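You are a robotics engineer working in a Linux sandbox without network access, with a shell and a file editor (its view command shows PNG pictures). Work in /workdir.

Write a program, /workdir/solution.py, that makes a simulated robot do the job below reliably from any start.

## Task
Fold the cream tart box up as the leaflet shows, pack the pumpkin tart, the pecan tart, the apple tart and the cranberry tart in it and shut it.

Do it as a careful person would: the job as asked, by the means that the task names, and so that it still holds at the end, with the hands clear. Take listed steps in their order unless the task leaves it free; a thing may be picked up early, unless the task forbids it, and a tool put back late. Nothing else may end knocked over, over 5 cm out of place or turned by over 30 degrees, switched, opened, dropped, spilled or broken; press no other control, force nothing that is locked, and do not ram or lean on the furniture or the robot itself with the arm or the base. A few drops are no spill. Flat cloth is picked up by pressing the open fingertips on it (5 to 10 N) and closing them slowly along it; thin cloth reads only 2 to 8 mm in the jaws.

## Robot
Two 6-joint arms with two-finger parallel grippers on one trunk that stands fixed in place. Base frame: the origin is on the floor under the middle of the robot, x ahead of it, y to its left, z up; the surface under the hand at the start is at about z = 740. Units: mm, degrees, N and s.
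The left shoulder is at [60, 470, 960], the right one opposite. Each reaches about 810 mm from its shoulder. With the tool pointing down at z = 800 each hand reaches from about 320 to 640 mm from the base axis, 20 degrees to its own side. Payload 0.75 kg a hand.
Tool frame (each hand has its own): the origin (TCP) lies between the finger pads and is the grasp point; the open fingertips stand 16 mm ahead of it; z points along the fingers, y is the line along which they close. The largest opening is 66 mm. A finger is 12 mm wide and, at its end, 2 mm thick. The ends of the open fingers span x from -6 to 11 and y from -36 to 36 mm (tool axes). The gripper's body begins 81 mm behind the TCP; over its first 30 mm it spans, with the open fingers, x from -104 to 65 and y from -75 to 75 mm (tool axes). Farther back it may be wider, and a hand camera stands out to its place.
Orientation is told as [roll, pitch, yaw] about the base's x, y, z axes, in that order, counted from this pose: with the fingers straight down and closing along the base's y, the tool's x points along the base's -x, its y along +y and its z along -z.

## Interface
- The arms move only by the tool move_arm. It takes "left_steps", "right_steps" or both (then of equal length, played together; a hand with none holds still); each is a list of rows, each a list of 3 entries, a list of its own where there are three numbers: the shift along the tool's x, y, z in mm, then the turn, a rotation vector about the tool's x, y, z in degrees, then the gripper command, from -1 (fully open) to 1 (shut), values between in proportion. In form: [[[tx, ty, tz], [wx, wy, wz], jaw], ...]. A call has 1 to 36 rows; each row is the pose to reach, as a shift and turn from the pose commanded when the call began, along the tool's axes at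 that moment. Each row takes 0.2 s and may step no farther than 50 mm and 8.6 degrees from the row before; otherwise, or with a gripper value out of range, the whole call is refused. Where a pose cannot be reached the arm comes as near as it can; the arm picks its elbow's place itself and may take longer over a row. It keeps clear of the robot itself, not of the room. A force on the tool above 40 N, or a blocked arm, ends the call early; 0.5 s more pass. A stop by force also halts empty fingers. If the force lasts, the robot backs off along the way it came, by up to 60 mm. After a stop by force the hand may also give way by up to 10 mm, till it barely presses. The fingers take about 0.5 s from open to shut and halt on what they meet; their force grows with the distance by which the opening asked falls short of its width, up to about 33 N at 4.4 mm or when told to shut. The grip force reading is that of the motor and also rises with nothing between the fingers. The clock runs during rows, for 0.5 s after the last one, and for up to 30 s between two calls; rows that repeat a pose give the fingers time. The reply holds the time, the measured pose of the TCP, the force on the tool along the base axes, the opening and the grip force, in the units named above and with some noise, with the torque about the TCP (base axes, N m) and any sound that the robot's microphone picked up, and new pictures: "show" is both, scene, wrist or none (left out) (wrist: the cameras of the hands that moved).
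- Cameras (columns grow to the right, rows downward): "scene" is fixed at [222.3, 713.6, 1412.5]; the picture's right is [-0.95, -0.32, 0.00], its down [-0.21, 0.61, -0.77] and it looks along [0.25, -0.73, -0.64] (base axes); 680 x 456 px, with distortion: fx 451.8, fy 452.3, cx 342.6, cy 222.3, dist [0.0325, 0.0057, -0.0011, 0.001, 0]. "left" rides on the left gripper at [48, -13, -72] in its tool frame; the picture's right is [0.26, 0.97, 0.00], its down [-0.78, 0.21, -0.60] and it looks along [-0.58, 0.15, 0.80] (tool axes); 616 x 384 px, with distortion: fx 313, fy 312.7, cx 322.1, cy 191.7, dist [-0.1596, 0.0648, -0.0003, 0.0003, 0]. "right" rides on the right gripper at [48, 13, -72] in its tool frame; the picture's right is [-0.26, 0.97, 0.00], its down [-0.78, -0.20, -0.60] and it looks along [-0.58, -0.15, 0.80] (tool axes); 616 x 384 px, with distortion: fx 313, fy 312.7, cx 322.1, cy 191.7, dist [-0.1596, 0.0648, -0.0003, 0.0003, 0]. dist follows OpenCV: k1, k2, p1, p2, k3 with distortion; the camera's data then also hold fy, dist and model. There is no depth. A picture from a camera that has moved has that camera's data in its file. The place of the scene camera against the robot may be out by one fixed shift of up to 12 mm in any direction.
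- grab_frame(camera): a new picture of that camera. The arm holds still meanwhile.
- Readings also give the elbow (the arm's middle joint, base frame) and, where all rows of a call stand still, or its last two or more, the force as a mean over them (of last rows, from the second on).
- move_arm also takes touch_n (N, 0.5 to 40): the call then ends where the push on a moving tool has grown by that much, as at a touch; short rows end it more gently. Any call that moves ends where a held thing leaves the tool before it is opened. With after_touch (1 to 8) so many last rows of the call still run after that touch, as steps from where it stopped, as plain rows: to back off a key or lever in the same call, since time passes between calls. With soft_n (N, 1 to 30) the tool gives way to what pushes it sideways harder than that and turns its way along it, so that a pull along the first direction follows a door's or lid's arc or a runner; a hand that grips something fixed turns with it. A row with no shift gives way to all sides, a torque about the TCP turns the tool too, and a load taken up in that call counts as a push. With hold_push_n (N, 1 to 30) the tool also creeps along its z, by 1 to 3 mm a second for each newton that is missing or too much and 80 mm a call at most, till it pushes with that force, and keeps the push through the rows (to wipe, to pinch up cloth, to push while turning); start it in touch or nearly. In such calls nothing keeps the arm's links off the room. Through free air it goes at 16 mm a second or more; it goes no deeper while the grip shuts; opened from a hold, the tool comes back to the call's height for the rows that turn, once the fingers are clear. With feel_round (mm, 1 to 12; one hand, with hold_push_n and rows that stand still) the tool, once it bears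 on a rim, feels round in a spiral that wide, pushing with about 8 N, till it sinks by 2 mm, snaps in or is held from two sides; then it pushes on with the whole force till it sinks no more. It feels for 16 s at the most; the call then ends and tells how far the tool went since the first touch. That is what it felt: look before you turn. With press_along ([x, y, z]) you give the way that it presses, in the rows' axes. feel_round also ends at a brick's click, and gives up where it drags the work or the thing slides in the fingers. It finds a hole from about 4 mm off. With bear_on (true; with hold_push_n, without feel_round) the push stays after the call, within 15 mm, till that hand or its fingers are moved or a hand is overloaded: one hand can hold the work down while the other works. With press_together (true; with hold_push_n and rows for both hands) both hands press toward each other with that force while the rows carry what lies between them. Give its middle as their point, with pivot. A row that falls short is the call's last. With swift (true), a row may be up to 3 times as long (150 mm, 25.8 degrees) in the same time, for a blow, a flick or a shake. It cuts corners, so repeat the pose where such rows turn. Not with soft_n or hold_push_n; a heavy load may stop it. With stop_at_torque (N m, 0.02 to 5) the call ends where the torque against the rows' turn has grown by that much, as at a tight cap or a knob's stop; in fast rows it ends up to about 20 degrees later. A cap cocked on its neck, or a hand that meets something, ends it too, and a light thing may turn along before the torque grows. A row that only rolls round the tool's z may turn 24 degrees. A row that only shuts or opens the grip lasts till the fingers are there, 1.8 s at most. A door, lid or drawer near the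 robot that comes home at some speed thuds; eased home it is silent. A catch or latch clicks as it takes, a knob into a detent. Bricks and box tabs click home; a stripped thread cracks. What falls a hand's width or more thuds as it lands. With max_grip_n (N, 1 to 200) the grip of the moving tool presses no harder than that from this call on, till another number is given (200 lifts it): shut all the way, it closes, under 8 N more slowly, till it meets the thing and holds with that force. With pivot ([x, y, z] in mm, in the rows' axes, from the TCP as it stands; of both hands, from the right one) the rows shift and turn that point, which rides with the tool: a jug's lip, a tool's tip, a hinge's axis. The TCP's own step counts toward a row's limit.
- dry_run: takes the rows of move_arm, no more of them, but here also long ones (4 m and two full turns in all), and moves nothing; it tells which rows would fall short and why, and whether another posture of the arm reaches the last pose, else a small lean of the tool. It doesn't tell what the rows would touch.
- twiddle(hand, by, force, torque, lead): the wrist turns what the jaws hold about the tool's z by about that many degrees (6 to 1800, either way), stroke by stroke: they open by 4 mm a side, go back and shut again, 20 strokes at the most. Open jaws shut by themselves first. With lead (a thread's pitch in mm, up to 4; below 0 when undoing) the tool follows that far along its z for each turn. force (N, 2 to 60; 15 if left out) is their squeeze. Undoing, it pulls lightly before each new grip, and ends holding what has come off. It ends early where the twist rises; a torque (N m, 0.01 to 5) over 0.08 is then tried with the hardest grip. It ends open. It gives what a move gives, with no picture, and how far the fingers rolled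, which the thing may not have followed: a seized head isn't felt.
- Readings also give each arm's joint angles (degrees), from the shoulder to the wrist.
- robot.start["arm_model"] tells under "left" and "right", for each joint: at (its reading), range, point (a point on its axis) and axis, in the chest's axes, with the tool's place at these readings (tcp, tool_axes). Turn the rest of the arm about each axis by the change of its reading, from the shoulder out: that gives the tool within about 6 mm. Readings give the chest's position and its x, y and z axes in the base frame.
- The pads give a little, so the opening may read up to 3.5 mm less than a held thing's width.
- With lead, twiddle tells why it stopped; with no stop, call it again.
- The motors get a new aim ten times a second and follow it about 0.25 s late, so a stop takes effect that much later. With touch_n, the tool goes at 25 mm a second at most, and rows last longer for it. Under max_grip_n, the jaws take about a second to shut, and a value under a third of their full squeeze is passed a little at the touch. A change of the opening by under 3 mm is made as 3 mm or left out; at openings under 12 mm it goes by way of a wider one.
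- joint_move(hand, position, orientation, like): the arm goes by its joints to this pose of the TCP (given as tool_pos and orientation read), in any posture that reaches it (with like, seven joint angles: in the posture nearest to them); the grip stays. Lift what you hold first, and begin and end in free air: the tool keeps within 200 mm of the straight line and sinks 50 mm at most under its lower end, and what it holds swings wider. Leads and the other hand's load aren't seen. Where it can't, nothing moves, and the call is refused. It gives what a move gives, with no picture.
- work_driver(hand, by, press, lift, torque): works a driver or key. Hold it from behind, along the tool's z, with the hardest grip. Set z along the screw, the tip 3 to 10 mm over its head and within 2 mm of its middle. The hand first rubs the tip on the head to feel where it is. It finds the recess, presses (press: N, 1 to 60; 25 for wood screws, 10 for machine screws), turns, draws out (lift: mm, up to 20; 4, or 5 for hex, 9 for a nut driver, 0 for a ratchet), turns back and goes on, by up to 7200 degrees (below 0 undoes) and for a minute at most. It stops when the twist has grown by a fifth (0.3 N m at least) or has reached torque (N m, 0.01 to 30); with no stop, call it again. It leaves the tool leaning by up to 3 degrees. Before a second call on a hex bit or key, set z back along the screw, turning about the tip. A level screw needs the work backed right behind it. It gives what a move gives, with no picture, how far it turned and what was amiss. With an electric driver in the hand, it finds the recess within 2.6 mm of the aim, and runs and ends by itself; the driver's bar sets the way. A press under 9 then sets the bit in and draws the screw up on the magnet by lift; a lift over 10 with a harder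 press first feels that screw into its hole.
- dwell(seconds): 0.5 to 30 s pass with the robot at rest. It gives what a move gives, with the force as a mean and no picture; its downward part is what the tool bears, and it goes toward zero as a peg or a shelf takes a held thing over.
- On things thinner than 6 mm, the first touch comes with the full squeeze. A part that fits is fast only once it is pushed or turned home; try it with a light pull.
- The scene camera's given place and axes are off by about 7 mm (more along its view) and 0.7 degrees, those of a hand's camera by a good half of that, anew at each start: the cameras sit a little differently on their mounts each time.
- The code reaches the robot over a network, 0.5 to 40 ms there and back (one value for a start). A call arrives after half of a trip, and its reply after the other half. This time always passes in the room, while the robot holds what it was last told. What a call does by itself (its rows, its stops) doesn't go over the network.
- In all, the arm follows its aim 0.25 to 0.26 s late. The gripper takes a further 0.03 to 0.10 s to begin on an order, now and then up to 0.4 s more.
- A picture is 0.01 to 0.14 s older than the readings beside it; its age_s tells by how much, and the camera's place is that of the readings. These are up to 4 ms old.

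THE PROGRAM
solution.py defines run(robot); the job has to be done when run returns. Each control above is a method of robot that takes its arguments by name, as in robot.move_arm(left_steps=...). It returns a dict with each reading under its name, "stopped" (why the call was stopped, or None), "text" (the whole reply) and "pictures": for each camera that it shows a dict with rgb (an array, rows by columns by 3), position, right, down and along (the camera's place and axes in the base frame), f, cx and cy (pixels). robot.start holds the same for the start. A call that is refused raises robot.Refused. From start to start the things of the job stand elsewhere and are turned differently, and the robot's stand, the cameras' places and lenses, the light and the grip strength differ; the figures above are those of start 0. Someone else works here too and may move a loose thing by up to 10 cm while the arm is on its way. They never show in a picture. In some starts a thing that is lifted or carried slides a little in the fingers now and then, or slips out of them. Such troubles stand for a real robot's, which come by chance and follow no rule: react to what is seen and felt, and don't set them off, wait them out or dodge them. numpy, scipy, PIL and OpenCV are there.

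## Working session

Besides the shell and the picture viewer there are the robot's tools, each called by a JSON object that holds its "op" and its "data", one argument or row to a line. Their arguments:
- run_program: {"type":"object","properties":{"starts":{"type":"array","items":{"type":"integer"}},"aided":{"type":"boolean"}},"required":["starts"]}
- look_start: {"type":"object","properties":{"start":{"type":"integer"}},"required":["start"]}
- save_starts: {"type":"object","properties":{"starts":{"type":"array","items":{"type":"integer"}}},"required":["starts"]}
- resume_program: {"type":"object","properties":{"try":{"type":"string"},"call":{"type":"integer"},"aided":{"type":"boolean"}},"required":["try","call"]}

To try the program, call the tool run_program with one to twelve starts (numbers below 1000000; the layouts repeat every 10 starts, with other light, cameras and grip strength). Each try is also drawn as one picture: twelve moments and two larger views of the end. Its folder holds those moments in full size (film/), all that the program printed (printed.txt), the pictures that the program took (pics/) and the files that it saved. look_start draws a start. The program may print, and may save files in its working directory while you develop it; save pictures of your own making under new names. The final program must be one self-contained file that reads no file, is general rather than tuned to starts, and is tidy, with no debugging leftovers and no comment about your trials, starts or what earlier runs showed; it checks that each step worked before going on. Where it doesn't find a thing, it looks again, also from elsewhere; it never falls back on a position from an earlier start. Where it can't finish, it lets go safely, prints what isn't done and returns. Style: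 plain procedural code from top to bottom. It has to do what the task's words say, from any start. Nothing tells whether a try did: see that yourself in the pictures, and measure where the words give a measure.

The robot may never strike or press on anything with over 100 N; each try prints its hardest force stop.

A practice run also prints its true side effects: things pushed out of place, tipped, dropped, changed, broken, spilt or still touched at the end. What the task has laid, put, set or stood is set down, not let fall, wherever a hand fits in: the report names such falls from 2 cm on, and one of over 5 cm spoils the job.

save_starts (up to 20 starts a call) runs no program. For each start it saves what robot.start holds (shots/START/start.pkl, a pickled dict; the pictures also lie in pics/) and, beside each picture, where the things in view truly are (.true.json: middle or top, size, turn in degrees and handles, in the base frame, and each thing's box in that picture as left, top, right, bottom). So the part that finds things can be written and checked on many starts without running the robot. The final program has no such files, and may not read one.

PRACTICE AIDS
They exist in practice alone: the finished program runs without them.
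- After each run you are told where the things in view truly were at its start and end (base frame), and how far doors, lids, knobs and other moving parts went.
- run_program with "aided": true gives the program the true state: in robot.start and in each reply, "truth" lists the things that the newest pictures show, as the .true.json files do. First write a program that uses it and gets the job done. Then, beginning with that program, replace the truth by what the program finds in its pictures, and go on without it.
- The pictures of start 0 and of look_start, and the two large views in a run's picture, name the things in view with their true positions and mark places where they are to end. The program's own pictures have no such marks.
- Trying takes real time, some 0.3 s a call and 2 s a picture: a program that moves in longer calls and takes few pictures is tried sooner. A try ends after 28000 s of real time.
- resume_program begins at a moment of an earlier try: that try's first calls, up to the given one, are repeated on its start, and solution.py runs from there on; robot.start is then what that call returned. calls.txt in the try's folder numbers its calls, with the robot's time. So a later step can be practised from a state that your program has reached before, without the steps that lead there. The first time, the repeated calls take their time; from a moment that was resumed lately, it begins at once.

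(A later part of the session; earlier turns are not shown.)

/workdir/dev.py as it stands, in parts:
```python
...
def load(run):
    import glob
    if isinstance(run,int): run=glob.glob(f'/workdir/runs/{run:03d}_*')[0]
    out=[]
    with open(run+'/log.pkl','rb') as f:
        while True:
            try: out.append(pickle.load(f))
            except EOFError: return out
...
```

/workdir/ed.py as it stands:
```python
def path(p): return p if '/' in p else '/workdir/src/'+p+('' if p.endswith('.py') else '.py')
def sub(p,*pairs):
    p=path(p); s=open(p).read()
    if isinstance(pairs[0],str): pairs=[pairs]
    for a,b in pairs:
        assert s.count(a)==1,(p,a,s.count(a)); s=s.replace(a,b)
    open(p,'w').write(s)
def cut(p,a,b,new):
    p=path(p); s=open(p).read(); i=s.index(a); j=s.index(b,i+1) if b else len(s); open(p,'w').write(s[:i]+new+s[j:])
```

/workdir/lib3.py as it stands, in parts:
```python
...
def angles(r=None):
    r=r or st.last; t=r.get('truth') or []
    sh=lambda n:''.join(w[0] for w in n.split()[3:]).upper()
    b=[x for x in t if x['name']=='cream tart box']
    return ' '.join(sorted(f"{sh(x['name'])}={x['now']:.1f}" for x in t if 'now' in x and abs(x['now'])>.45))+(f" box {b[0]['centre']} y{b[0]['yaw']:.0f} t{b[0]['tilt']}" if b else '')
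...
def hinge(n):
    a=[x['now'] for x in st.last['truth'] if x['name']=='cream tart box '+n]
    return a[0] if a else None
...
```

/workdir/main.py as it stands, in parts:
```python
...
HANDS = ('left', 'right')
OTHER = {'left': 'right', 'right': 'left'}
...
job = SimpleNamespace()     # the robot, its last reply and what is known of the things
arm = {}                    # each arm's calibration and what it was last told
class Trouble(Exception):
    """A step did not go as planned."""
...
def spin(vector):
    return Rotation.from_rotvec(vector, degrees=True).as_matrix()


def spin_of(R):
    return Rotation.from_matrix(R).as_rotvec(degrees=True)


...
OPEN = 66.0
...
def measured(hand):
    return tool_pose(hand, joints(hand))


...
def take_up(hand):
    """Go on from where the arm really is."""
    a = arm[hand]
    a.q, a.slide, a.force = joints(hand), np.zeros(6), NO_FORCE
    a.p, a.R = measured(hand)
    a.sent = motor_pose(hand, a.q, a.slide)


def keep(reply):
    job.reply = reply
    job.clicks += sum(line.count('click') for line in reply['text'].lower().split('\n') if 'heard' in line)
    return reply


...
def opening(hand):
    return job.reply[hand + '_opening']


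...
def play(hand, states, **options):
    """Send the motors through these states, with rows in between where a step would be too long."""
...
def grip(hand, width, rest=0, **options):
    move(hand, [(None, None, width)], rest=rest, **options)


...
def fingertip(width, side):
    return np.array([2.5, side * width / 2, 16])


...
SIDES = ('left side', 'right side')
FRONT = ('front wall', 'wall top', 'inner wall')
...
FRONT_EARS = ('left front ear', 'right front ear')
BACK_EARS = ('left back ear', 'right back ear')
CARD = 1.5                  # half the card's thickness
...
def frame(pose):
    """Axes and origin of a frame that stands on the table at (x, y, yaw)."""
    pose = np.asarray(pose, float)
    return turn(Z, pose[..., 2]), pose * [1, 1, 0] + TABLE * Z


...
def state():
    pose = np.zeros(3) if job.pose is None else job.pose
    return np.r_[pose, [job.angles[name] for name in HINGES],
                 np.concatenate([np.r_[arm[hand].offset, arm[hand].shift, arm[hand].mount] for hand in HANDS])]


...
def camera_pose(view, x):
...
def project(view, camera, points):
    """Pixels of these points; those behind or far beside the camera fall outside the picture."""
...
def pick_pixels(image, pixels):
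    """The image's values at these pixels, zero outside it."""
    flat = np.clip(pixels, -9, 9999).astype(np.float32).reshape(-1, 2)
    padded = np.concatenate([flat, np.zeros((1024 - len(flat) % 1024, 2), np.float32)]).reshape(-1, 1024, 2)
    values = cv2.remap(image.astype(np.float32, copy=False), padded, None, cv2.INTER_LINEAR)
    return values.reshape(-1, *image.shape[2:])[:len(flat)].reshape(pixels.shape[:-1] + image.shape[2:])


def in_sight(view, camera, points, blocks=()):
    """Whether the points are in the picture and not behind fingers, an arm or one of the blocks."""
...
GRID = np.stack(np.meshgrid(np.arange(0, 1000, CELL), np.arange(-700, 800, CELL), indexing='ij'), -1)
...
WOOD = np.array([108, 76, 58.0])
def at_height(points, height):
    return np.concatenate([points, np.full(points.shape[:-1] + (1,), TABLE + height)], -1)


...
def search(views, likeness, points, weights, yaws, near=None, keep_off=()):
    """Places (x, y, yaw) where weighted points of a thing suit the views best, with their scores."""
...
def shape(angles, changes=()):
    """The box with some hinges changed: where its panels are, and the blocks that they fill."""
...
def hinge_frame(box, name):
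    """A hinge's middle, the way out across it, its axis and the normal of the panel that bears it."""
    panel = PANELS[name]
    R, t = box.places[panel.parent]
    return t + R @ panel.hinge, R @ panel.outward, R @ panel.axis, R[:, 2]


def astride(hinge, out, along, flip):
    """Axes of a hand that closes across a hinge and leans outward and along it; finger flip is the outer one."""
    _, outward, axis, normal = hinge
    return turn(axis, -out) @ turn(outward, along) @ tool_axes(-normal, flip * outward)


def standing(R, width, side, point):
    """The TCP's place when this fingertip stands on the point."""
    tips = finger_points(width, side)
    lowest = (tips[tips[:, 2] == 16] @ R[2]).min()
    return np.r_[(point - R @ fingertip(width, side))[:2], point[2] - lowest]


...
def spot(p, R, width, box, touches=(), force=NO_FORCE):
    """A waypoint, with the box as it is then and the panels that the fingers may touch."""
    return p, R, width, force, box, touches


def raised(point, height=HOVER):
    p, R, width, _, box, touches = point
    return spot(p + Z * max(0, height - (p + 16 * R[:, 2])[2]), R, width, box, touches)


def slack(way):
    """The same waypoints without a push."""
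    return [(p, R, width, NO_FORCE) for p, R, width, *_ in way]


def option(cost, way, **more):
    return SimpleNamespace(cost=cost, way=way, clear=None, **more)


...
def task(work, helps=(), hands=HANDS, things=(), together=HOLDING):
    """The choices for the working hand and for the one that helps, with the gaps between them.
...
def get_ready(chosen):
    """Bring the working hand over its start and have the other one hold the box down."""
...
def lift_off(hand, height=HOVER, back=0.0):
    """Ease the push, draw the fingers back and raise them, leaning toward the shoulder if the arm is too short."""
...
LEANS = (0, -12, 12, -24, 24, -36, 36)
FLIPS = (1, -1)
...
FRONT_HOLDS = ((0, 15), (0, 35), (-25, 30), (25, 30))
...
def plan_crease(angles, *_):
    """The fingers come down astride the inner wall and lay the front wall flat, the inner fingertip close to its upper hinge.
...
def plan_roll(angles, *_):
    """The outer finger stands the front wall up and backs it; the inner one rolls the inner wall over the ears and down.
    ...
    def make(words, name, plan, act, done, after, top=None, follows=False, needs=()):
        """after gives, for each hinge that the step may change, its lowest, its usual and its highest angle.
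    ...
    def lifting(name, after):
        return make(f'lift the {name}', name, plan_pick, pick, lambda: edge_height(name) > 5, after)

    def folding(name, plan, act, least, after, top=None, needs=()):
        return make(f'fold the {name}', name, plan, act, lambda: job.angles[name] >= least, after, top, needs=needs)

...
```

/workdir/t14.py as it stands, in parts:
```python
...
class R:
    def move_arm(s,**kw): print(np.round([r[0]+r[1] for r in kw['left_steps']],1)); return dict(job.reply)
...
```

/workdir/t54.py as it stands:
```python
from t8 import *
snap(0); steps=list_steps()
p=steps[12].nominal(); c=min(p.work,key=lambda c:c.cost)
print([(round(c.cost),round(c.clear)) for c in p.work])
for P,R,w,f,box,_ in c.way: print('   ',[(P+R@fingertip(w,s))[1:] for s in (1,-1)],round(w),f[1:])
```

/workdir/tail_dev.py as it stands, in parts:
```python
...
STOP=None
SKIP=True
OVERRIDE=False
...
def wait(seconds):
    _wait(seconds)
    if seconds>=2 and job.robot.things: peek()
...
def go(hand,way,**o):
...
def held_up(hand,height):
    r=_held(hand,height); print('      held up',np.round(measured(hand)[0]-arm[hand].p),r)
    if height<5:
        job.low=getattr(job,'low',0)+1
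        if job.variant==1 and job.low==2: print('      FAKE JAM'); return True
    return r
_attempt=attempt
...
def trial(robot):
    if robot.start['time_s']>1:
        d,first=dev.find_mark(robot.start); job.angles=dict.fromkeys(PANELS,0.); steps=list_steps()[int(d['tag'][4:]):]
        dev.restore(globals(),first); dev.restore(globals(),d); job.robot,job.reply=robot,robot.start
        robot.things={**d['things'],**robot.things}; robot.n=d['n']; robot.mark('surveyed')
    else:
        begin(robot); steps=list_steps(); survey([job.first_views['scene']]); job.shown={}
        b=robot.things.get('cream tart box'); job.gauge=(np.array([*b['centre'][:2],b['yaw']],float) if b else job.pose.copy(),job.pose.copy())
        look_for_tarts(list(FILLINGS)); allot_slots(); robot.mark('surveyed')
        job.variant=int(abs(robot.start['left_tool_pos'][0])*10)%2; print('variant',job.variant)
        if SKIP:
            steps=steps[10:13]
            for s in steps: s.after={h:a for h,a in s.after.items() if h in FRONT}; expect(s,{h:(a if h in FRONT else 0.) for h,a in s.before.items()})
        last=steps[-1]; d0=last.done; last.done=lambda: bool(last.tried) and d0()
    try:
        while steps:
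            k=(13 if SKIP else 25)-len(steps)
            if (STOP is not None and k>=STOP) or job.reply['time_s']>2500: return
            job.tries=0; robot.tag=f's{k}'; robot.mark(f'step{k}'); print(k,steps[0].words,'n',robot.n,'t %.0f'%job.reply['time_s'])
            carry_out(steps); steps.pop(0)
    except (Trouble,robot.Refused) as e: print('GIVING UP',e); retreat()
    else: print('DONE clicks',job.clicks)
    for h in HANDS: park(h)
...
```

```bash
cd /workdir && cat t47.py; python t47.py 089 090 091 095 2>&1 | cut -c1-230 | grep -v "s0\|s2 \|s10\|s13 " | head -40; cat t56.py; cat t16.py; cat t8.py
```

```text
import dev,numpy as np,sys,glob
f=lambda v:' '.join('%.0f'%x for x in v)
for pre in sys.argv[1:]:
  for run in sorted(glob.glob(f'runs/{pre}*')):
    L=dev.load(run); prev={}
    for d in L:
        r=d['r']; kw=d.get('kw') or {}; h=kw.get('hand') or ('left' if 'left_steps' in kw else 'right' if 'right_steps' in kw else None)
        if not h or 'left_force' not in r: continue
        if r.get('stopped'):
            print(run[5:],d['n'],d['tag'],h,len(kw.get(h+'_steps',[])),'F before',f(prev.get(h,[0])),'after',f(r[h+'_force']),'w %.0f'%r[h+'_opening'],{k:v for k,v in kw.items() if 'steps' not in k and k not in('show','hand','position','orientation','like')},r['stopped'][:70])
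        prev[h]=r[h+'_force']
089_start44 380 s8 left 17 F before -3 4 20 after 0 1 5 w 43 {} stopped in row 15 (left hand): the force on the tool passed its limit 
089_start46 423 s8 left 3 F before 2 -7 18 after 0 -0 1 w 44 {'max_grip_n': 200} stopped in row 2 (left hand): the held thing left the tool; the comman
089_start58 520 s8 left 3 F before 2 -6 18 after -0 0 3 w 44 {'max_grip_n': 200} stopped in row 2 (left hand): the held thing left the tool; the comman
090_start64 579 s12 right 2 F before -4 -2 4 after -1 -2 3 w 20 {} stopped in row 2 (right hand): the held thing left the tool; the comma
090_start68 578 s12 right 3 F before -5 -9 23 after 1 3 2 w 28 {} stopped in row 3 (right hand): the held thing left the tool; the comma
090_start69 440 s12 right 3 F before 1 -1 2 after -1 -3 1 w 23 {} stopped in row 3 (left hand): the force on the tool passed its limit a
090_start73 416 s12 right 3 F before 1 -2 2 after -1 -2 1 w 23 {} stopped in row 2 (left hand): the force on the tool passed its limit a
091_start81 54  right 0 F before 0 1 2 after -3 -9 -2 w 66 {} stopped (right hand): the force on the tool passed its limit at 40 N (
091_start82 632 s12 right 2 F before -4 -5 5 after -0 -0 0 w 35 {} stopped in row 2 (right hand): the held thing left the tool; the comma
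091_start82 725 s12 right 2 F before -0 -0 2 after -2 -2 1 w 34 {} stopped in row 2 (right hand): the held thing left the tool; the comma
091_start84 616 s12 right 3 F before -4 -3 -7 after 3 4 1 w 35 {} stopped in row 1 (left hand): the force on the tool passed its limit a
091_start84 861 s12 right 2 F before 2 2 -0 after 1 1 0 w 34 {} stopped in row 2 (right hand): the held thing left the tool; the comma
091_start87 557 s12 right 2 F before 1 2 17 after -0 0 -1 w 19 {} stopped in row 2 (left hand): the force on the tool passed its limit a
091_start87 558 s12 right 1 F before -0 0 -1 after -2 -2 2 w 21 {} stopped in row 1 (right hand): the held thing left the tool; the comma
091_start87 593 s12 right 2 F before -2 -1 12 after 0 2 2 w 22 {} stopped in row 2 (right hand): the held thing left the tool; the comma
091_start87 683 s12 right 2 F before -3 -5 4 after 2 4 0 w 34 {} stopped in row 2 (right hand): the held thing left the tool; the comma
091_start87 704 s12 right 2 F before -2 -3 5 after 2 2 0 w 34 {} stopped in row 2 (right hand): the held thing left the tool; the comma
091_start87 777 s12 right 2 F before -4 -5 4 after 0 1 0 w 35 {} stopped in row 2 (right hand): the held thing left the tool; the comma
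091_start87 798 s12 right 2 F before -3 -5 3 after 0 1 1 w 34 {} stopped in row 2 (right hand): the held thing left the tool; the comma
091_start87 819 s12 right 2 F before -4 -6 6 after 1 1 2 w 34 {} stopped in row 2 (right hand): the held thing left the tool; the comma
091_start88 744 s12 right 2 F before -2 -4 2 after -0 1 0 w 36 {} stopped in row 1 (right hand): the held thing left the tool; the comma
091_start88 766 s12 right 2 F before -2 -4 5 after -1 -1 1 w 34 {} stopped in row 2 (right hand): the held thing left the tool; the comma
091_start88 820 s12 right 2 F before -5 -6 4 after 0 1 1 w 33 {} stopped in row 2 (right hand): the held thing left the tool; the comma
091_start88 861 s12 right 2 F before -3 -5 3 after 0 1 1 w 33 {} stopped in row 2 (right hand): the held thing left the tool; the comma
091_start90 611 s12 right 2 F before -5 -4 4 after -2 -1 1 w 34 {} stopped in row 2 (right hand): the held thing left the tool; the comma
091_start90 652 s12 right 2 F before -4 -2 2 after -1 -1 2 w 34 {} stopped in row 2 (right hand): the held thing left the tool; the comma
091_start90 797 s12 right 2 F before -2 -1 3 after -2 -1 0 w 35 {} stopped in row 2 (right hand): the held thing left the tool; the comma
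091_start90 814 s12 right 18 F before 0 0 1 after -3 -1 1 w 23 {} stopped in row 17 (left hand): the force on the tool passed its limit 
091_start93 514 s12 right 5 F before -3 -7 0 after 6 3 -1 w 36 {} stopped in row 3 (left hand): the force on the tool passed its limit a
091_start93 589 s12 right 6 F before 7 -9 11 after -0 -1 -0 w 30 {} stopped in row 6 (right hand): the held thing left the tool; the comma
091_start93 702 look left 0 F before 1 -1 -3 after -1 1 0 w 0 {} stopped (right hand): the held thing left the tool; the commanded pose
095_start82 196 s12 right 14 F before -2 -3 1 after -1 -0 2 w 11 {} stopped in row 14 (right hand): the held thing left the tool; the comm
095_start93 204 s12 right 11 F before 4 1 12 after 0 -0 7 w 18 {} stopped in row 11 (right hand): the held thing left the tool; the comm
from off import *
import collections
np.set_printoptions(precision=2,suppress=True,linewidth=200)
S=pickle.load(open('v/tables.pkl','rb'))
def mode(seen,table,reaches):
    for reach in reaches:
        away=seen-table; near=(np.abs(away[:,1])<reach)&(np.ptp(away,axis=1)<reach/2)
        table=np.median(seen[near],0) if near.sum()>20 else table
    return table
G=collections.defaultdict(list)
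for s in S: G[s['run'],s['cam']].append(s)
dev_old,dev_new=[],[]
for k,ss in G.items():
    if k[1]=='scene': continue
    E=np.array([mode(s['seen'],np.log(WOOD),(.5,.35,.25,.25)) for s in ss])
    ref=np.median(E[:11],0)
    N=np.array([mode(s['seen'],ref,(.2,.2)) for s in ss])
    o,n=(E-ref)@HUE,(N-ref)@HUE; dev_old.append(o); dev_new.append(n)
    if k[0][:3]=='091' : print(k,len(ss),ref@HUE,'old',o.min(0),o.max(0),'new',n.min(0),n.max(0))
for D in (dev_old,dev_new): print(np.percentile(np.vstack(D),[0,1,10,50,90,99,100],axis=0).T)
from t8 import *
snap(0); steps=list_steps()
for k in map(int,sys.argv[1:]):
    s=steps[k]; t=time.time(); p=s.nominal(); sc=s.scores(); print(s.words,len(p.work),len(p.helps),'clear',max(c.clear for c in p.work),'best',sc.max(),PLACES[sc.argmax()],'n within 6:',(sc>sc.max()-6).sum(),'t %.1f'%(time.time()-t))
    c=min(p.work,key=lambda c:c.cost)
    if k in (9,10):
        for P,R,w,f,box,_ in c.way: print('   ',[(P+R@fingertip(w,s))[1:] for s in (1,-1)],round(w),f[1:])
from off import *
import sys
np.set_printoptions(precision=0,suppress=True,linewidth=200)
def snap(k):
    run=glob.glob(f'runs/07[01]_start{k}')[0]; fresh(); L=dev.load(run); d=[d for d in L if d['tag']=='surveyed'][0]; dev.restore(vars(M),d); job.locked=(); job.reply=[d['r'] for d in L if 'left_tool_pos' in d['r']][-1]
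if __name__=='__main__':
    snap(0); ang=dict(job.angles)
    P=lattice(np.arange(300,521,40),np.arange(-100,221,40),np.arange(-30,71,20))
    for s in fold_steps():
        t=time.time()
        try: plan=s.plan(ang,s.name)
        except Trouble as e: print(s.words,e); ang.update(s.after); continue
        t1=time.time(); sc=rate(plan,P,3); best={h:v[0].max((1,2)) for h,v in sc.items()}; b=np.max(list(best.values()),0); room=standing_room(plan.boxes,P,job.room); b[room<8]=-99
        print(f'{s.words:32}',len(plan.work),len(plan.helps),'clear %.0f'%max(c.clear for c in plan.work),'t %.1f %.1f'%(t1-t,time.time()-t1),'best %.1f'%b.max(),P[b.argmax()],[(h,int((v[room>8]>b.max()-6).sum())) for h,v in best.items()],int((b>-40).sum()),int((room>8).sum()))
        ang.update(s.after)
```

```bash
cd /workdir && sed -n 1,75p src/c_see.py; cat dev.py
```

```text
# ---------------------------------------------------------------- pictures

FINGER_OUTLINES = {
    'left': ([(0, 110), (222, 92), (224, 135), (96, 384), (0, 384)], [(414, 180), (434, 148), (616, 262), (616, 384), (450, 384)]),
    'right': ([(0, 272), (222, 147), (243, 176), (200, 384), (0, 384)], [(420, 95), (616, 113), (616, 384), (545, 384), (420, 135)])}


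def make_view(camera, picture):
    """A picture with what is needed to compare it with the model. The jaws are open in all of them."""
    U, _, V = np.linalg.svd(np.column_stack([picture['right'], picture['down'], picture['along']]))
    view = SimpleNamespace(camera=camera, lens=picture, rgb=picture['rgb'].astype(np.float32), slip=np.zeros(6),
                           place=np.array(picture['position'], float), axes=U @ V)
    view.tone = cv2.GaussianBlur(view.rgb[..., 1], (0, 0), 0.7)
    fingers = np.zeros(view.tone.shape, np.uint8)
    for outline in FINGER_OUTLINES.get(camera, ()):
        cv2.fillPoly(fingers, [np.array(outline)], 1)
    view.free = cv2.dilate(fingers, np.ones((17, 17))) == 0
    slope = np.dstack(np.gradient(cv2.GaussianBlur(np.log(view.tone + 10), (0, 0), 2))[::-1]) * view.free[..., None]
    view.slope = slope / np.maximum(np.linalg.norm(slope, axis=2, keepdims=True), 0.06)
    balls = [arm_balls(hand, joints(hand), opening(hand)) for hand in HANDS if hand != camera]
    view.balls = [np.concatenate(part) for part in zip(*balls)]
    if camera in HANDS:
        view.read = read_joints(camera)
        p, R = forward(camera, view.read)
        view.place, view.axes = (view.place - p) @ R, R.T @ view.axes
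    return view


def photo(camera):
    return make_view(camera, job.robot.grab_frame(camera=camera)['pictures'][camera])


# One vector holds all that is fitted: the box's place, its hinges, and for each arm the joints'
# zero errors, the shoulder's shift and the camera's shift and turn on its mount.
HINGES = list(PANELS)[1:]
POSE, ANGLES = slice(0, 3), slice(3, 3 + len(HINGES))
FIXES = {hand: slice(ANGLES.stop + 15 * k, ANGLES.stop + 15 * (k + 1)) for k, hand in enumerate(HANDS)}


def state():
    pose = np.zeros(3) if job.pose is None else job.pose
    return np.r_[pose, [job.angles[name] for name in HINGES],
                 np.concatenate([np.r_[arm[hand].offset, arm[hand].shift, arm[hand].mount] for hand in HANDS])]


def adopt(x):
    job.pose, job.angles = x[POSE].copy(), dict(zip(HINGES, x[ANGLES]))


def camera_pose(view, x):
    place, axes, fix = view.place, view.axes, view.slip
    if view.camera in HANDS:
        offset, base, mount = np.split(x[FIXES[view.camera]], [6, 9])
        p, R = forward(view.camera, view.read + offset)
        place, axes, fix = p + base + R @ place, R @ axes, fix + mount
    return place + axes @ fix[:3], axes @ spin(fix[3:])


def project(view, camera, points):
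    """Pixels of these points; those behind or far beside the camera fall outside the picture."""
    local, lens = (points - camera[0]) @ camera[1], view.lens
    x, y = np.moveaxis(local[..., :2] / np.maximum(local[..., 2:], 1e-3), -1, 0)
    k1, k2, p1, p2, _ = lens['dist']
    r2 = np.minimum(x * x + y * y, 3)
    radial = 1 + k1 * r2 + k2 * r2 * r2
    return np.stack([lens['f'] * (x * radial + 2 * p1 * x * y + p2 * r2) + lens['cx'],
                     lens['fy'] * (y * radial + 2 * p2 * x * y + p1 * r2) + lens['cy']], -1)


def pick_pixels(image, pixels):
    """The image's values at these pixels, zero outside it."""
    flat = np.clip(pixels, -9, 9999).astype(np.float32).reshape(-1, 2)
    padded = np.concatenate([flat, np.zeros((1024 - len(flat) % 1024, 2), np.float32)]).reshape(-1, 1024, 2)
# development wrapper: logs all calls; not part of the final program
import sys, pickle, copy, time, traceback, numpy as np
np.set_printoptions(suppress=True,precision=1,linewidth=170)
class Proxy:
    def __init__(s,robot,G,n=0):
        s.r=robot; s.G=G; s.start=robot.start; s.Refused=robot.Refused; s.n=n; s.tag=''; s.things={}; s.fresh=set()
        s.f=open('log.pkl','wb'); s.note(robot.start,'start',{}); s.t0=time.time()
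    def note(s,r,name,kw):
        if r.get('truth'):
            s.fresh={t['name'] for t in r['truth']}
            for t in r['truth']: s.things[t['name']]=t
        job=s.G['job']; d=dict(n=s.n,call=name,kw=kw,tag=s.tag,r=r)
        if r.get('pictures'): d['job']=s.snap(); d['things']=copy.deepcopy(s.things)
        pickle.dump(d,s.f); s.f.flush()
    def snap(s,full=False):
        return copy.deepcopy(({k:v for k,v in vars(s.G['job']).items() if k not in ('robot','reply','cache')+(() if full else ('first_views',))},{h:vars(a) for h,a in s.G['arm'].items()}))
    def mark(s,name):
        d=dict(n=s.n,call='mark',tag=name,job=s.snap(name=='surveyed'),things=copy.deepcopy(s.things),r={}); pickle.dump(d,s.f); s.f.flush()
        if name.startswith('step'):
            with open('marks.pkl','ab') as f: pickle.dump(dict(d,key=key(s.G['job'].reply)),f)
        if name=='surveyed': pickle.dump(d,open('surveyed.pkl','wb'))
    def __getattr__(s,name):
        def call(**kw):
            r=getattr(s.r,name)(**kw); s.n+=1; s.note(r,name,kw); return r
        return call
def load(run):
    import glob
    if isinstance(run,int): run=glob.glob(f'/workdir/runs/{run:03d}_*')[0]
    out=[]
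    with open(run+'/log.pkl','rb') as f:
        while True:
            try: out.append(pickle.load(f))
            except EOFError: return out
def key(r): return np.r_[r['time_s']/10,r['left_tool_pos'],r['right_tool_pos'],r['left_orientation'],r['right_orientation']]
def stream(path):
    with open(path,'rb') as f:
        while True:
            try: yield pickle.load(f)
            except (EOFError,pickle.UnpicklingError): return
def find_mark(start):
    import glob
    best=(1e9,None,None)
    for p in sorted(glob.glob('/workdir/runs/*/marks.pkl'))[::-1]:
        for d in stream(p):
            e=np.abs(d['key']-key(start)).max()
            if e<best[0]: best=(e,d,p)
        if best[0]<0.25: break
    print('resumed',best[2],best[1]['tag'],best[1]['n'],'off %.2f'%best[0])
    return best[1],pickle.load(open(best[2].replace('marks','surveyed'),'rb'))
def restore(G,d):
    from types import SimpleNamespace
    j,a=copy.deepcopy(d['job']); vars(G['job']).update(j); G['job'].cache={}
    for h in a: G['arm'][h]=SimpleNamespace(**a[h])
def guarded(f,G):
    def run(robot):
        sys.stdout=open('out.txt','w',buffering=1)
        t=time.time(); c=time.process_time(); P=Proxy(robot,G)
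        try: f(P)
        except Exception: traceback.print_exc(file=sys.stdout)
        print('calls',P.n,'robot s',G['job'].reply['time_s'],'real s %.0f cpu %.0f'%(time.time()-t,time.process_time()-c),time.strftime('%H:%M:%S',time.gmtime(t)))
    return run
```

```bash
cd /workdir && python - <<'E'
import dev,numpy as np
for run,ns in (('runs/091_start84',(615,616)),('runs/091_start93',(514,)),('runs/095_start93',(203,204,205,206))):
    L=dev.load(run)
    for d in L:
        if d['n'] in ns and d['call']=='move_arm':
            r=d['r']; print(run,d['n'],r['stopped'],'| L',r['left_force'],r['left_tool_pos'],'R',r['right_force'],r['right_tool_pos'],r['right_opening'],r['right_finger_force'],[round((1-x[2])*33) for x in d['kw'].get('right_steps',[])])
E
cat src/g_pack.py | sed -n 1,110p
```

```text
runs/091_start84 615 None | L [-1.1, 1.5, 21.1] [343.7, 10.3, 757.9] R [-4.2, -3.4, -6.6] [433.2, -63.9, 775.7] 8.4 25.7 [0]
runs/091_start84 616 stopped in row 1 (left hand): the force on the tool passed its limit at 40 N (the readings are from after the stop); the commanded pose is now the measured one | L [-1.4, 2.8, 5.1] [343.8, 10.5, 758.0] R [3.4, 3.6, 1.0] [432.2, -62.1, 777.0] 35.3 0.5 [35, 35, 35]
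runs/091_start93 514 stopped in row 3 (left hand): the force on the tool passed its limit at 40 N (the readings are from after the stop); the commanded pose is now the measured one | L [-0.8, 1.8, 4.0] [294.3, 48.8, 758.5] R [6.2, 2.8, -0.8] [402.1, -37.5, 820.6] 36.1 0.4 [57, 48, 36, 23, 23]
runs/095_start93 204 stopped in row 11 (right hand): the held thing left the tool; the commanded pose is now the measured one | L [-0.5, 0.9, 0.4] [343.6, 108.3, 757.8] R [0.5, -0.5, 6.6] [401.4, -44.1, 766.9] 17.6 4.3 [47, 44, 41, 38, 35, 32, 29, 26, 26, 26, 26]
runs/095_start93 205 None | L [0.5, 2.2, 21.0] [343.6, 108.0, 757.3] R [2.7, 1.0, 1.3] [402.4, -45.0, 765.8] 25.9 0.9 []


# ---------------------------------------------------------------- the tarts

# Colours over that of the table, as logarithms: green, red less green, green less blue.
FILLINGS = {'pumpkin': (0.35, 0.28, 0.56), 'pecan': (-0.08, 0.19, 0.15), 'apple': (0.87, -0.16, 0.35), 'cranberry': (-0.55, 0.65, -0.22)}
CRUST = np.array([0.55, -0.02, 0.3])
HUE = np.array([[0, 1, 0], [1, -1, 0], [0, 1, -1.0]]).T
HUE_SPREAD = np.array([0.45, 0.07, 0.13])
RING = turn(Z, np.arange(0, 360, 10))[:, :, 0]
HALF_TART, FILLING_TOP = 10.0, 18.5
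SLOTS = np.array([(x, y, 2 * CARD + HALF_TART) for y in (32, -29) for x in (31, -31)])
TART_LEANS = (0, 10, -10, 20, -20, 28, -28, 35, -35, 42, -42)


def like_colour(c, colour):
    spread = HUE_SPREAD + 0.25 * np.maximum(np.abs(colour) - 0.2, 0) * [0, 1, 1]
    return np.exp(-(((c @ HUE - colour) / spread) ** 2).sum(-1) / 2)


def like_filling(c, kind):
    """The fillings are glossy, so some white light may be added to their colours."""
    light = (WOOD * np.exp(FILLINGS[kind] @ np.linalg.inv(HUE)) / 255) ** 2.2
    return np.max([like_colour(c, np.log(255 * (light + sheen) ** (1 / 2.2) / WOOD) @ HUE) for sheen in (0, 0.015, 0.04)], 0)


def in_frame(pose, points):
    Q, t = frame(pose)
    return (points - t) @ Q


def support(place):
    """Height over the table of what lies under this place."""
    if (np.abs(in_frame(job.pose, at_height(place, 0))[:2]) < 80).all():
        return 2 * CARD
    return BOARD_TOP * (np.abs(in_frame(job.board, at_height(place, 0))[:2]) < [90, 105]).all()


def centre_tart(views, kind, place):
    """The middle of a tart near this place, by the round edge of its filling, and how well its colours fit."""
    height, walls = support(place), box_blocks()
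    across = (CRUST - FILLINGS[kind]) / HUE_SPREAD ** 2
    across /= across @ (CRUST - FILLINGS[kind])

    def rings(view, places, radii):
        points = at_height(places, height + FILLING_TOP)[..., None, None, :] + np.array(radii)[:, None, None] * RING
        return pick_pixels(colours(view), project(view, camera_pose(view, state()), points))

    def shown(view):
        return in_sight(view, camera_pose(view, state()), at_height(place, height + FILLING_TOP) + 24 * RING, walls)

    for spacing in (2, 0.7, 0.25):
        places, score = place + lattice(np.arange(-5, 6), np.arange(-5, 6))[:, :2] * spacing, np.zeros(121)
        for view in views:
            crust = np.clip((rings(view, places, (17, 18.5, 21.5, 23)) @ HUE - FILLINGS[kind]) @ across, 0, 1)
            score += ([-1, -1, 1, 1] @ crust) @ shown(view)
        place = places[score.argmax()]
    seen = np.array([shown(view) for view in views])
    fits = np.array([[like_filling(rings(view, place, (9, 12, 15)), kind).mean(0),
                      like_colour(rings(view, place, (22, 23.5)), CRUST).max(0)] for view in views])
    fit = (fits * seen[:, None]).sum((0, 2)).min() / max(seen.sum(), 1)
    return at_height(place, height + HALF_TART), fit * (seen.any(0).mean() > 0.6)


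def find_tart(views, kind):
    disc = lattice(np.arange(-33, 34, 3), np.arange(-33, 34, 3))
    radius, found = np.hypot(*disc[:, :2].T), []
    weights = 3.0 * ((radius > 6) & (radius < 18)) - ((radius > 24) & (radius < 33))
    for height in (FILLING_TOP + BOARD_TOP, FILLING_TOP + CARD):
        for pose, _ in search(views, lambda c: (2 * like_filling(c, kind) - 0.8) * not_robot(c), disc + height * Z, weights, [0]):
            found.append(centre_tart(views, kind, pose[:2]))
    return max(found, key=lambda f: f[1])


def rim_shows(view, middle):
    """Whether a tart's rim runs all round this place; from close by, the hand's shadow spoils the colours."""
    points = middle + (FILLING_TOP - HALF_TART) * Z + np.arange(17, 27.1, 0.7)[:, None, None] * RING
    across = pick_pixels(colours(view), project(view, camera_pose(view, state()), points))
    return np.percentile(np.abs(across[2:] - across[:-2]).max((0, 2)), 12) > 0.2


def view_from_above(hand, target, distances, turned):
    """A photo as steeply down on the target as the arm manages, from the side given by turned where there is a choice."""
    qs = viewpoints(hand, target, distances)
    if not len(qs):
        raise Trouble(f'the {hand} arm finds no place to look from')
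    p, R = forward(hand, qs)
    sight = unit(p + R @ job.first_views[hand].place - target)
    return photo_from(hand, qs[(sight @ unit(Z + 0.3 * turn(Z, turned) @ X) - np.abs(qs - joints(hand)).max(1) / 1500).argmax()])


def nearest_hand(point):
    return min(HANDS, key=lambda hand: np.linalg.norm(point - SHOULDER[hand]))


def look_for_tarts(kinds):
    """Find the board and these tarts, looking first where each was last seen and then farther around."""
    views = []
    for kind in kinds:
        board = at_height(job.board[:2], 22)
        last = job.tarts.get(kind, board)
        looks = [(last, 260), (board, 340), (on_table(0 * Z), 300), (last, 400)]
        middle, fit = find_tart(views, kind) if views else (None, 0)
        while fit < 0.4:
            if not looks:
                raise Trouble(f'the {kind} tart is not to be seen')
            target, far = looks.pop(0)
            for _ in range(2):
                views.append(view_from_above(nearest_hand(target), target, (far, far + 40), 180 + 100 * len(views)))
            board, fit = search_board(views, job.board)
```

```bash
cd /workdir && cp -r src v/src_095 && cat > v/e1.py <<'E'
import sys; sys.path.insert(0,'/workdir')
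from ed import sub,cut
cut('a_arm','def play(','def grip(','''def play(hand, states, **options):
    """Send the motors through these states, with rows in between where a step would be too long.

    The way is taken up again if it was only cut short by card slipping in the jaws or by a jolt on the hand that holds the box.
    """
    a, other, stops = arm[hand], OTHER[hand], 0
    while states:
        (p0, R0), rows = a.sent, []
        while len(rows) < min(36, len(states)):
            (p, R), state = states[len(rows) - 1]['sent'] if rows else a.sent, states[len(rows)]
            by, twist = state['sent'][0] - p, spin_of(R.T @ state['sent'][1])
            if np.linalg.norm(by) > 45 or np.linalg.norm(twist) > 8:
                states.insert(len(rows), {**state, 'sent': (p + by / 2, R @ spin(twist / 2))})
            else:
                rows.append([((p + by - p0) @ R0).tolist(), spin_of(R0.T @ state['sent'][1]).tolist(),
                             float(np.clip(1 - 2 * state['width'] / OPEN, -1, 1))])
        reply, done = keep(job.robot.move_arm(**{hand + '_steps': rows}, **options)), len(rows)
        vars(a).update(states[done - 1])
        if reply['stopped'] or 'out of reach' in reply['text']:
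            why, held, stops = reply['stopped'] or 'out of reach', dict(vars(arm[other])), stops + 1
            for each in HANDS if reply['stopped'] else [hand]:
                take_up(each)
            row = re.search(r'row (\\d+)', why)
            if stops > 2 or not row or not ('held thing left' in why or (f'{other} hand' in why and held['force'].any())):
                raise Trouble(f'the {hand} arm did not get through: {why}')
            if held['force'].any():
                play(other, [held])
            done = int(row.group(1)) - 1
        states = states[done:]


''')
cut('f_steps','def plan_crease(','def plan_roll(','''def plan_crease(angles, *_):
    """The fingers come down astride the inner wall and lay the front wall flat, the inner fingertip close to its upper hinge.

    Shut, they draw themselves into that hinge and stand the narrow wall top up. Then the inner fingertip takes a stand
    farther in, and the outer one, which is now just higher than that strip, closes toward it and draws the strip over.
    At last they take the front wall up again.
    """
    box, choices = shape(angles), []
    hinge, corner, (Q, t) = hinge_frame(box, 'front wall'), hinge_frame(box, 'wall top')[0], box.places['inner wall']
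    edge, slope = t + Q @ [0, -187.2, 0], np.clip(90 - sum(angles[name] for name in FRONT), -14, 30)
    # lean outward, opening, how far the inner fingertip is inside the hinge, push inward and down, bends of front wall and wall top
    stages = [(35, 12, 8, 0, 0, 0, 55), (35, 10, 8, 0, 12, 0, 55), (35, 3, 8, 0, 12, 0, 55), (10, 3, 8, 0, 12, 0, 80), (-19, 3, 8, 0, 12, 0, 105),
              (-19, 43, 43, 2, 0, 0, 95), (-19, 43, 43, 3, 21, 0, 95), (-19, 20, 43, 10, 21, 0, 145), (-19, 43, 43, 0, 6, 0, 95),
              (-8, 16, 14, 0, 8, 0, 95), (-8, 3, 8, 0, 8, 0, 95), (-18, 3, 6, 2, -3, 30, 80), (-28, 3, 5, 4, -3, 60, 60), (-22, 54, 26, 0, 0, 35, 75)]
    for along, flip in itertools.product(LEANS[:5], FLIPS):
        R = astride(hinge, slope, along, flip)
        aside = 36 * R[0, 2] * X        # so that the inner finger passes between the ears
        over = corner + aside + (edge - corner) @ R[:, 1] / 2 * R[:, 1] - R @ fingertip(0, 0)
        way = [spot(over - back * R[:, 2], R, OPEN, box, FRONT + FRONT_EARS) for back in (70, 10)]
        for out, width, inside, inward, down, *bends in stages:
            R, now = astride(hinge, out, along, flip), shape(angles, zip(FRONT, (*bends, 0)))
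            wall, base = now.places['front wall']
            p = standing(R, width, -flip, aside + base + wall @ [0, inside - 132.5, CARD])
            p[2] = max(p[2], standing(R, width, flip, 0 * Z)[2])
            way.append(spot(p, R, width * (width > 3), now, FRONT + FRONT_EARS, inward * Y - down * Z))
        way.append(spot(p - 45 * R[:, 2], *way[-1][1:3], *way[-1][4:]))
        choices.append(option(abs(along) / 4, [raised(way[0], 110)] + way + [raised(way[-1], 120)]))
    return task(choices, FRONT_HOLDS)


def crease_front(chosen):
    hand, way = chosen.hand, chosen.way

    def drift():
        return (measured(hand)[0] - arm[hand].p) @ frame(job.pose)[0][:, 1]

    get_ready(chosen)
    go(hand, way[1:3], step=15)
    go(hand, way[3:5], step=5, rest=2)
    go(hand, way[5:6], rest=3, max_grip_n=200)
    if opening(hand) < 0.8:
        raise Trouble('the fingers missed the card')
    go(hand, way[6:8], degrees=4, rest=5)
    way = [(p + drift() * Y, *rest) for p, *rest in way]
    go(hand, slack(way[7:8]), newtons=6)
    for more in (0, 4, 7):      # harder if the inner fingertip does not keep its stand
        stand, stroke = ((p, R, width, force - more * Z) for p, R, width, force, *_ in way[9:11])
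        go(hand, way[8:9], step=4, rest=2)
        go(hand, [stand], rest=1)
        go(hand, [stroke], step=1.5, rest=3)
        if drift() > -12:
            break
    wait(5)
    go(hand, way[11:14], step=4, newtons=6, rest=2)
    go(hand, way[14:16], step=5, degrees=3, rest=1)
    wait(2)
    go(hand, way[16:-1], step=8)
    lift_off(hand, 120)


''')
sub('f_steps',('''        go(hand, way[6:8], step=6, degrees=3, rest=1)
''','''        go(hand, way[6:8], step=6, degrees=3, rest=1)
        if opening(hand) > 30:
            raise Trouble('the inner wall is caught by its edge')
'''))
cut('j_steps',"    steps.append(folding('front wall', plan_raise","    steps.append(lifting('lid flap'",'''    steps.append(folding('front wall', plan_raise, raise_front, 25,
                         {'front wall': (0, 45, 80), 'wall top': (0, 8, 30), 'inner wall': (0, 18, 60),
                          **dict.fromkeys(SIDES, (72, 87, 96)), **dict.fromkeys(FRONT_EARS, (70, 85, 98))}))
    creasing = make('crease the wall top', 'wall top', plan_crease, crease_front, is_creased,
                    {'front wall': (0, 30, 60), 'wall top': (0, 70, 90), 'inner wall': (0, 20, 130)})
    steps.append(creasing)
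    rolling = make('roll the inner wall in and lock it', 'inner wall', plan_roll, roll_front, lambda: bool(job.locked),
                   {'front wall': (20, 90, 96), 'wall top': (0, 86, 90), 'inner wall': (20, 93, 185), **dict.fromkeys(SIDES, (75, 90, 96)),
                    **dict.fromkeys(FRONT_EARS, (80, 90, 100)), **dict.fromkeys(BACK_EARS, (70, 89, 100))}, needs=upright + [creasing])
    steps.append(rolling)
''')
sub('j_steps',('''    for side in SIDES:
        steps.append(lifting(side''','''    def is_creased():
        """After a roll that has failed, the crease is made afresh."""
        fresh = len(creasing.tried) > len(rolling.tried) or job.angles['front wall'] > 78
        return fresh and job.angles['wall top'] + job.angles['inner wall'] > 60

    for side in SIDES:
        steps.append(lifting(side'''),
("lift_off(hand, 120, back=25)","lift_off(hand, 120, back=25 * (hand != job.holder))"))
cut('d_find','def colours(','def not_robot','''def commonest(seen, colour, reaches):
    for reach in reaches:
        near = (np.abs(seen - colour)[:, 1] < reach) & (np.ptp(seen - colour, axis=1) < reach / 2)
        colour = np.median(seen[near], 0) if near.sum() > 20 else colour
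    return colour


def colours(view):
    """The picture's colours as logarithms over the colour that the table has in it, which is near that in the camera's other pictures."""
    if not hasattr(view, 'colours'):
        camera, points = camera_pose(view, state()), at_height(GRID[45:125:2, 40:200:2].reshape(-1, 2), 0)
        logs, woods = np.log(cv2.GaussianBlur(view.rgb, (0, 0), 0.8) + 5), job.woods.setdefault(view.camera, [])
        seen = pick_pixels(logs, project(view, camera, points))[in_sight(view, camera, points)]
        woods.append(commonest(seen, np.log(WOOD), (0.5, 0.35, 0.25, 0.25)))
        table = commonest(seen, np.median(woods, 0), (0.2, 0.2)) if len(woods) > 4 else woods[-1]
        view.colours = (logs - table).astype(np.float32)
    return view.colours


''')
sub('z_run',("tarts={}, cache={})","tarts={}, woods={}, cache={})"))
E
python v/e1.py && sed -i 's/^SKIP=True/SKIP=False/; s/^TRACE=.*/TRACE=()/' tail_dev.py && python - <<'E'
from ed import sub
sub('/workdir/tail_dev.py',("""    if height<5:
        job.low=getattr(job,'low',0)+1
        if job.variant==1 and job.low==2: print('      FAKE JAM'); return True
""",""),("        last=steps[-1]; d0=last.done; last.done=lambda: bool(last.tried) and d0()\n",""))
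E
sed -i "s/s22/s23/g" tail_dev.py; ./go.sh; cat off.py t51.py; python t54.py; python t16.py 12 13
```

```text
import numpy as np, cv2, dev, glob, pickle, time, copy
import main as M
from main import *
from mont import mont
def fresh():
    job.pose=None; job.angles=dict.fromkeys(PANELS,0.); job.room=[PLATFORM]; job.packed=[]; job.holder=None; job.cache={}; job.locked=(); job.edge=(X,0); job.fixed=[PLATFORM]
    for h in HANDS: arm[h]=SimpleNamespace(offset=np.zeros(6),shift=np.zeros(3),mount=np.zeros(6),width=OPEN)
def views_of(L,pred=lambda d:True):
    out=[]
    for d in L:
        if 'left_tool_pos' in d['r']: job.reply=d['r']
        for c,p in (d['r'].get('pictures') or {}).items():
            if pred(d): v=make_view(c,p); v.d=d; out.append(v)
    return out
def draw(v,x,without=(),k=1,label=''):
    im=cv2.resize(np.ascontiguousarray(v.rgb[...,::-1]).astype(np.uint8),None,fx=k,fy=k,interpolation=cv2.INTER_CUBIC)
    e=outline_in(v,x,without); o,c=seek_edges(v,e,2)
    for p,cl,cr in zip(e.pixels,c,e.crisp): cv2.circle(im,tuple(np.round(((p+.5)*k-.5)*8).astype(int)),int(8*(1+k/3)),((0,200,0) if cr else (255,128,0)) if cl>.5 else ((0,0,255) if cr else (255,0,255)),-1,cv2.LINE_AA,3)
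    cv2.putText(im,f"{v.d['n'] if hasattr(v,'d') else ''} {label}",(5,22),0,.7,(0,255,255),2)
    return im
def truepose(L):
    for d in L:
        for t in d['r'].get('truth') or []:
            if t['name']=='cream tart box': return np.array([*t['centre'][:2],t['yaw']],float)
def truth_of(L):
    T={}
    for d in L:
        for t in d['r'].get('truth') or []: T[t['name']]=t
    return T
from off import *
import sys
np.set_printoptions(precision=2,suppress=True,linewidth=200)
# first tart look of a run: colours of each tart in each view
def first_tarts(run):
    fresh(); L=dev.load(run); i=[i for i,d in enumerate(L) if d['call']=='mark' and d['tag']=='tarts']
    if not i: return None
    dev.restore(vars(M),L[i[0]]); V=[]; T={}
    for e in L[:i[0]]:
        for t in e['r'].get('truth') or []: T[t['name']]=t
    for e in L[i[0]+1:]:
        if e['tag']!='tarts' or e['call']=='mark': break
        if 'left_tool_pos' in e['r']: job.reply=e['r']
        for c,p in (e['r'].get('pictures') or {}).items(): v=make_view(c,p); v.d=e; V.append(v)
        for t in e['r'].get('truth') or []: T[t['name']]=t
    return V,T
if __name__=='__main__':
  for run in sys.argv[1:]:
    V,T=first_tarts(glob.glob(f'runs/{run}*')[0]); print(run,len(V),job.board,T['serving board']['centre'])
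    b,f=search_board(V[:2],job.board); print('board',b,f); job.board=b
    for kind in FILLINGS:
        m,fit=find_tart(V[:2],kind); print(kind,m,'fit %.2f'%fit,'err',m-T[kind+' tart']['centre'],'model',FILLINGS[kind])
        m,fit=centre_tart(V[:2],kind,np.array(T[kind+' tart']['centre'][:2],float)); print('   at truth',m,'%.2f'%fit)
        for v in V[:2]:
            r=lambda radii: pick_pixels(colours(v),project(v,camera_pose(v,state()),at_height(m[:2],BOARD_TOP+FILLING_TOP)+np.array(radii)[:,None,None]*RING))
            print('     fill',np.median(r((9,12,15))@HUE,(0,1)),'%.2f'%like_filling(r((9,12,15)),kind).mean(),'crust',np.median(r((22,23.5))@HUE,(0,1)),'%.2f'%like_colour(r((22,23.5)),CRUST).max(0).mean(),'table',np.exp(np.log(cv2.GaussianBlur(v.rgb,(0,0),.8)+5)[0,0]-colours(v)[0,0]))
[(0, 18), (0, 18), (3, 11), (3, 18), (3, 18), (3, 11), (6, 13), (6, 13)]
    [array([-172.,   99.]), array([-110.,  121.])] 66 [0. 0.]
    [array([-172.,   93.]), array([-110.,  114.])] 66 [0. 0.]
    [array([-153.,   36.]), array([-91.,  57.])] 66 [0. 0.]
    [array([-134.,    1.]), array([-124.,    8.])] 12 [0. 0.]
    [array([-133.,    1.]), array([-124.,    7.])] 10 [  0. -12.]
    [array([-126.,    2.]), array([-126.,    2.])] 0 [  0. -12.]
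    [array([-126.,    3.]), array([-126.,    3.])] 0 [  0. -12.]
    [array([-126.,    4.]), array([-126.,    4.])] 0 [  0. -12.]
    [array([-130.,   18.]), array([-90.,   4.])] 43 [2. 0.]
    [array([-130.,   18.]), array([-90.,   4.])] 43 [  3. -21.]
    [array([-108.,   10.]), array([-90.,   4.])] 20 [ 10. -21.]
    [array([-130.,   18.]), array([-90.,   4.])] 43 [ 0. -6.]
    [array([-134.,    6.]), array([-118.,    3.])] 16 [ 0. -8.]
    [array([-126.,    3.]), array([-126.,    3.])] 0 [ 0. -8.]
    [array([-121.,   26.]), array([-121.,   26.])] 0 [2. 3.]
    [array([-105.,   44.]), array([-105.,   44.])] 0 [4. 3.]
    [array([-151.,   38.]), array([-101.,   18.])] 54 [0. 0.]
    [array([-134.,   80.]), array([-84.,  60.])] 54 [0. 0.]
    [array([-134.,  130.]), array([-84., 110.])] 54 [0. 0.]
crease the wall top 8 301 clear 18.0 best 4.459307920939345 [380.   0.  42.] n within 6: 12 t 1.8
roll the inner wall in and lock it 14 245 clear 18.0 best 9.307345867156982 [380. -50. -18.] n within 6: 144 t 2.6
```

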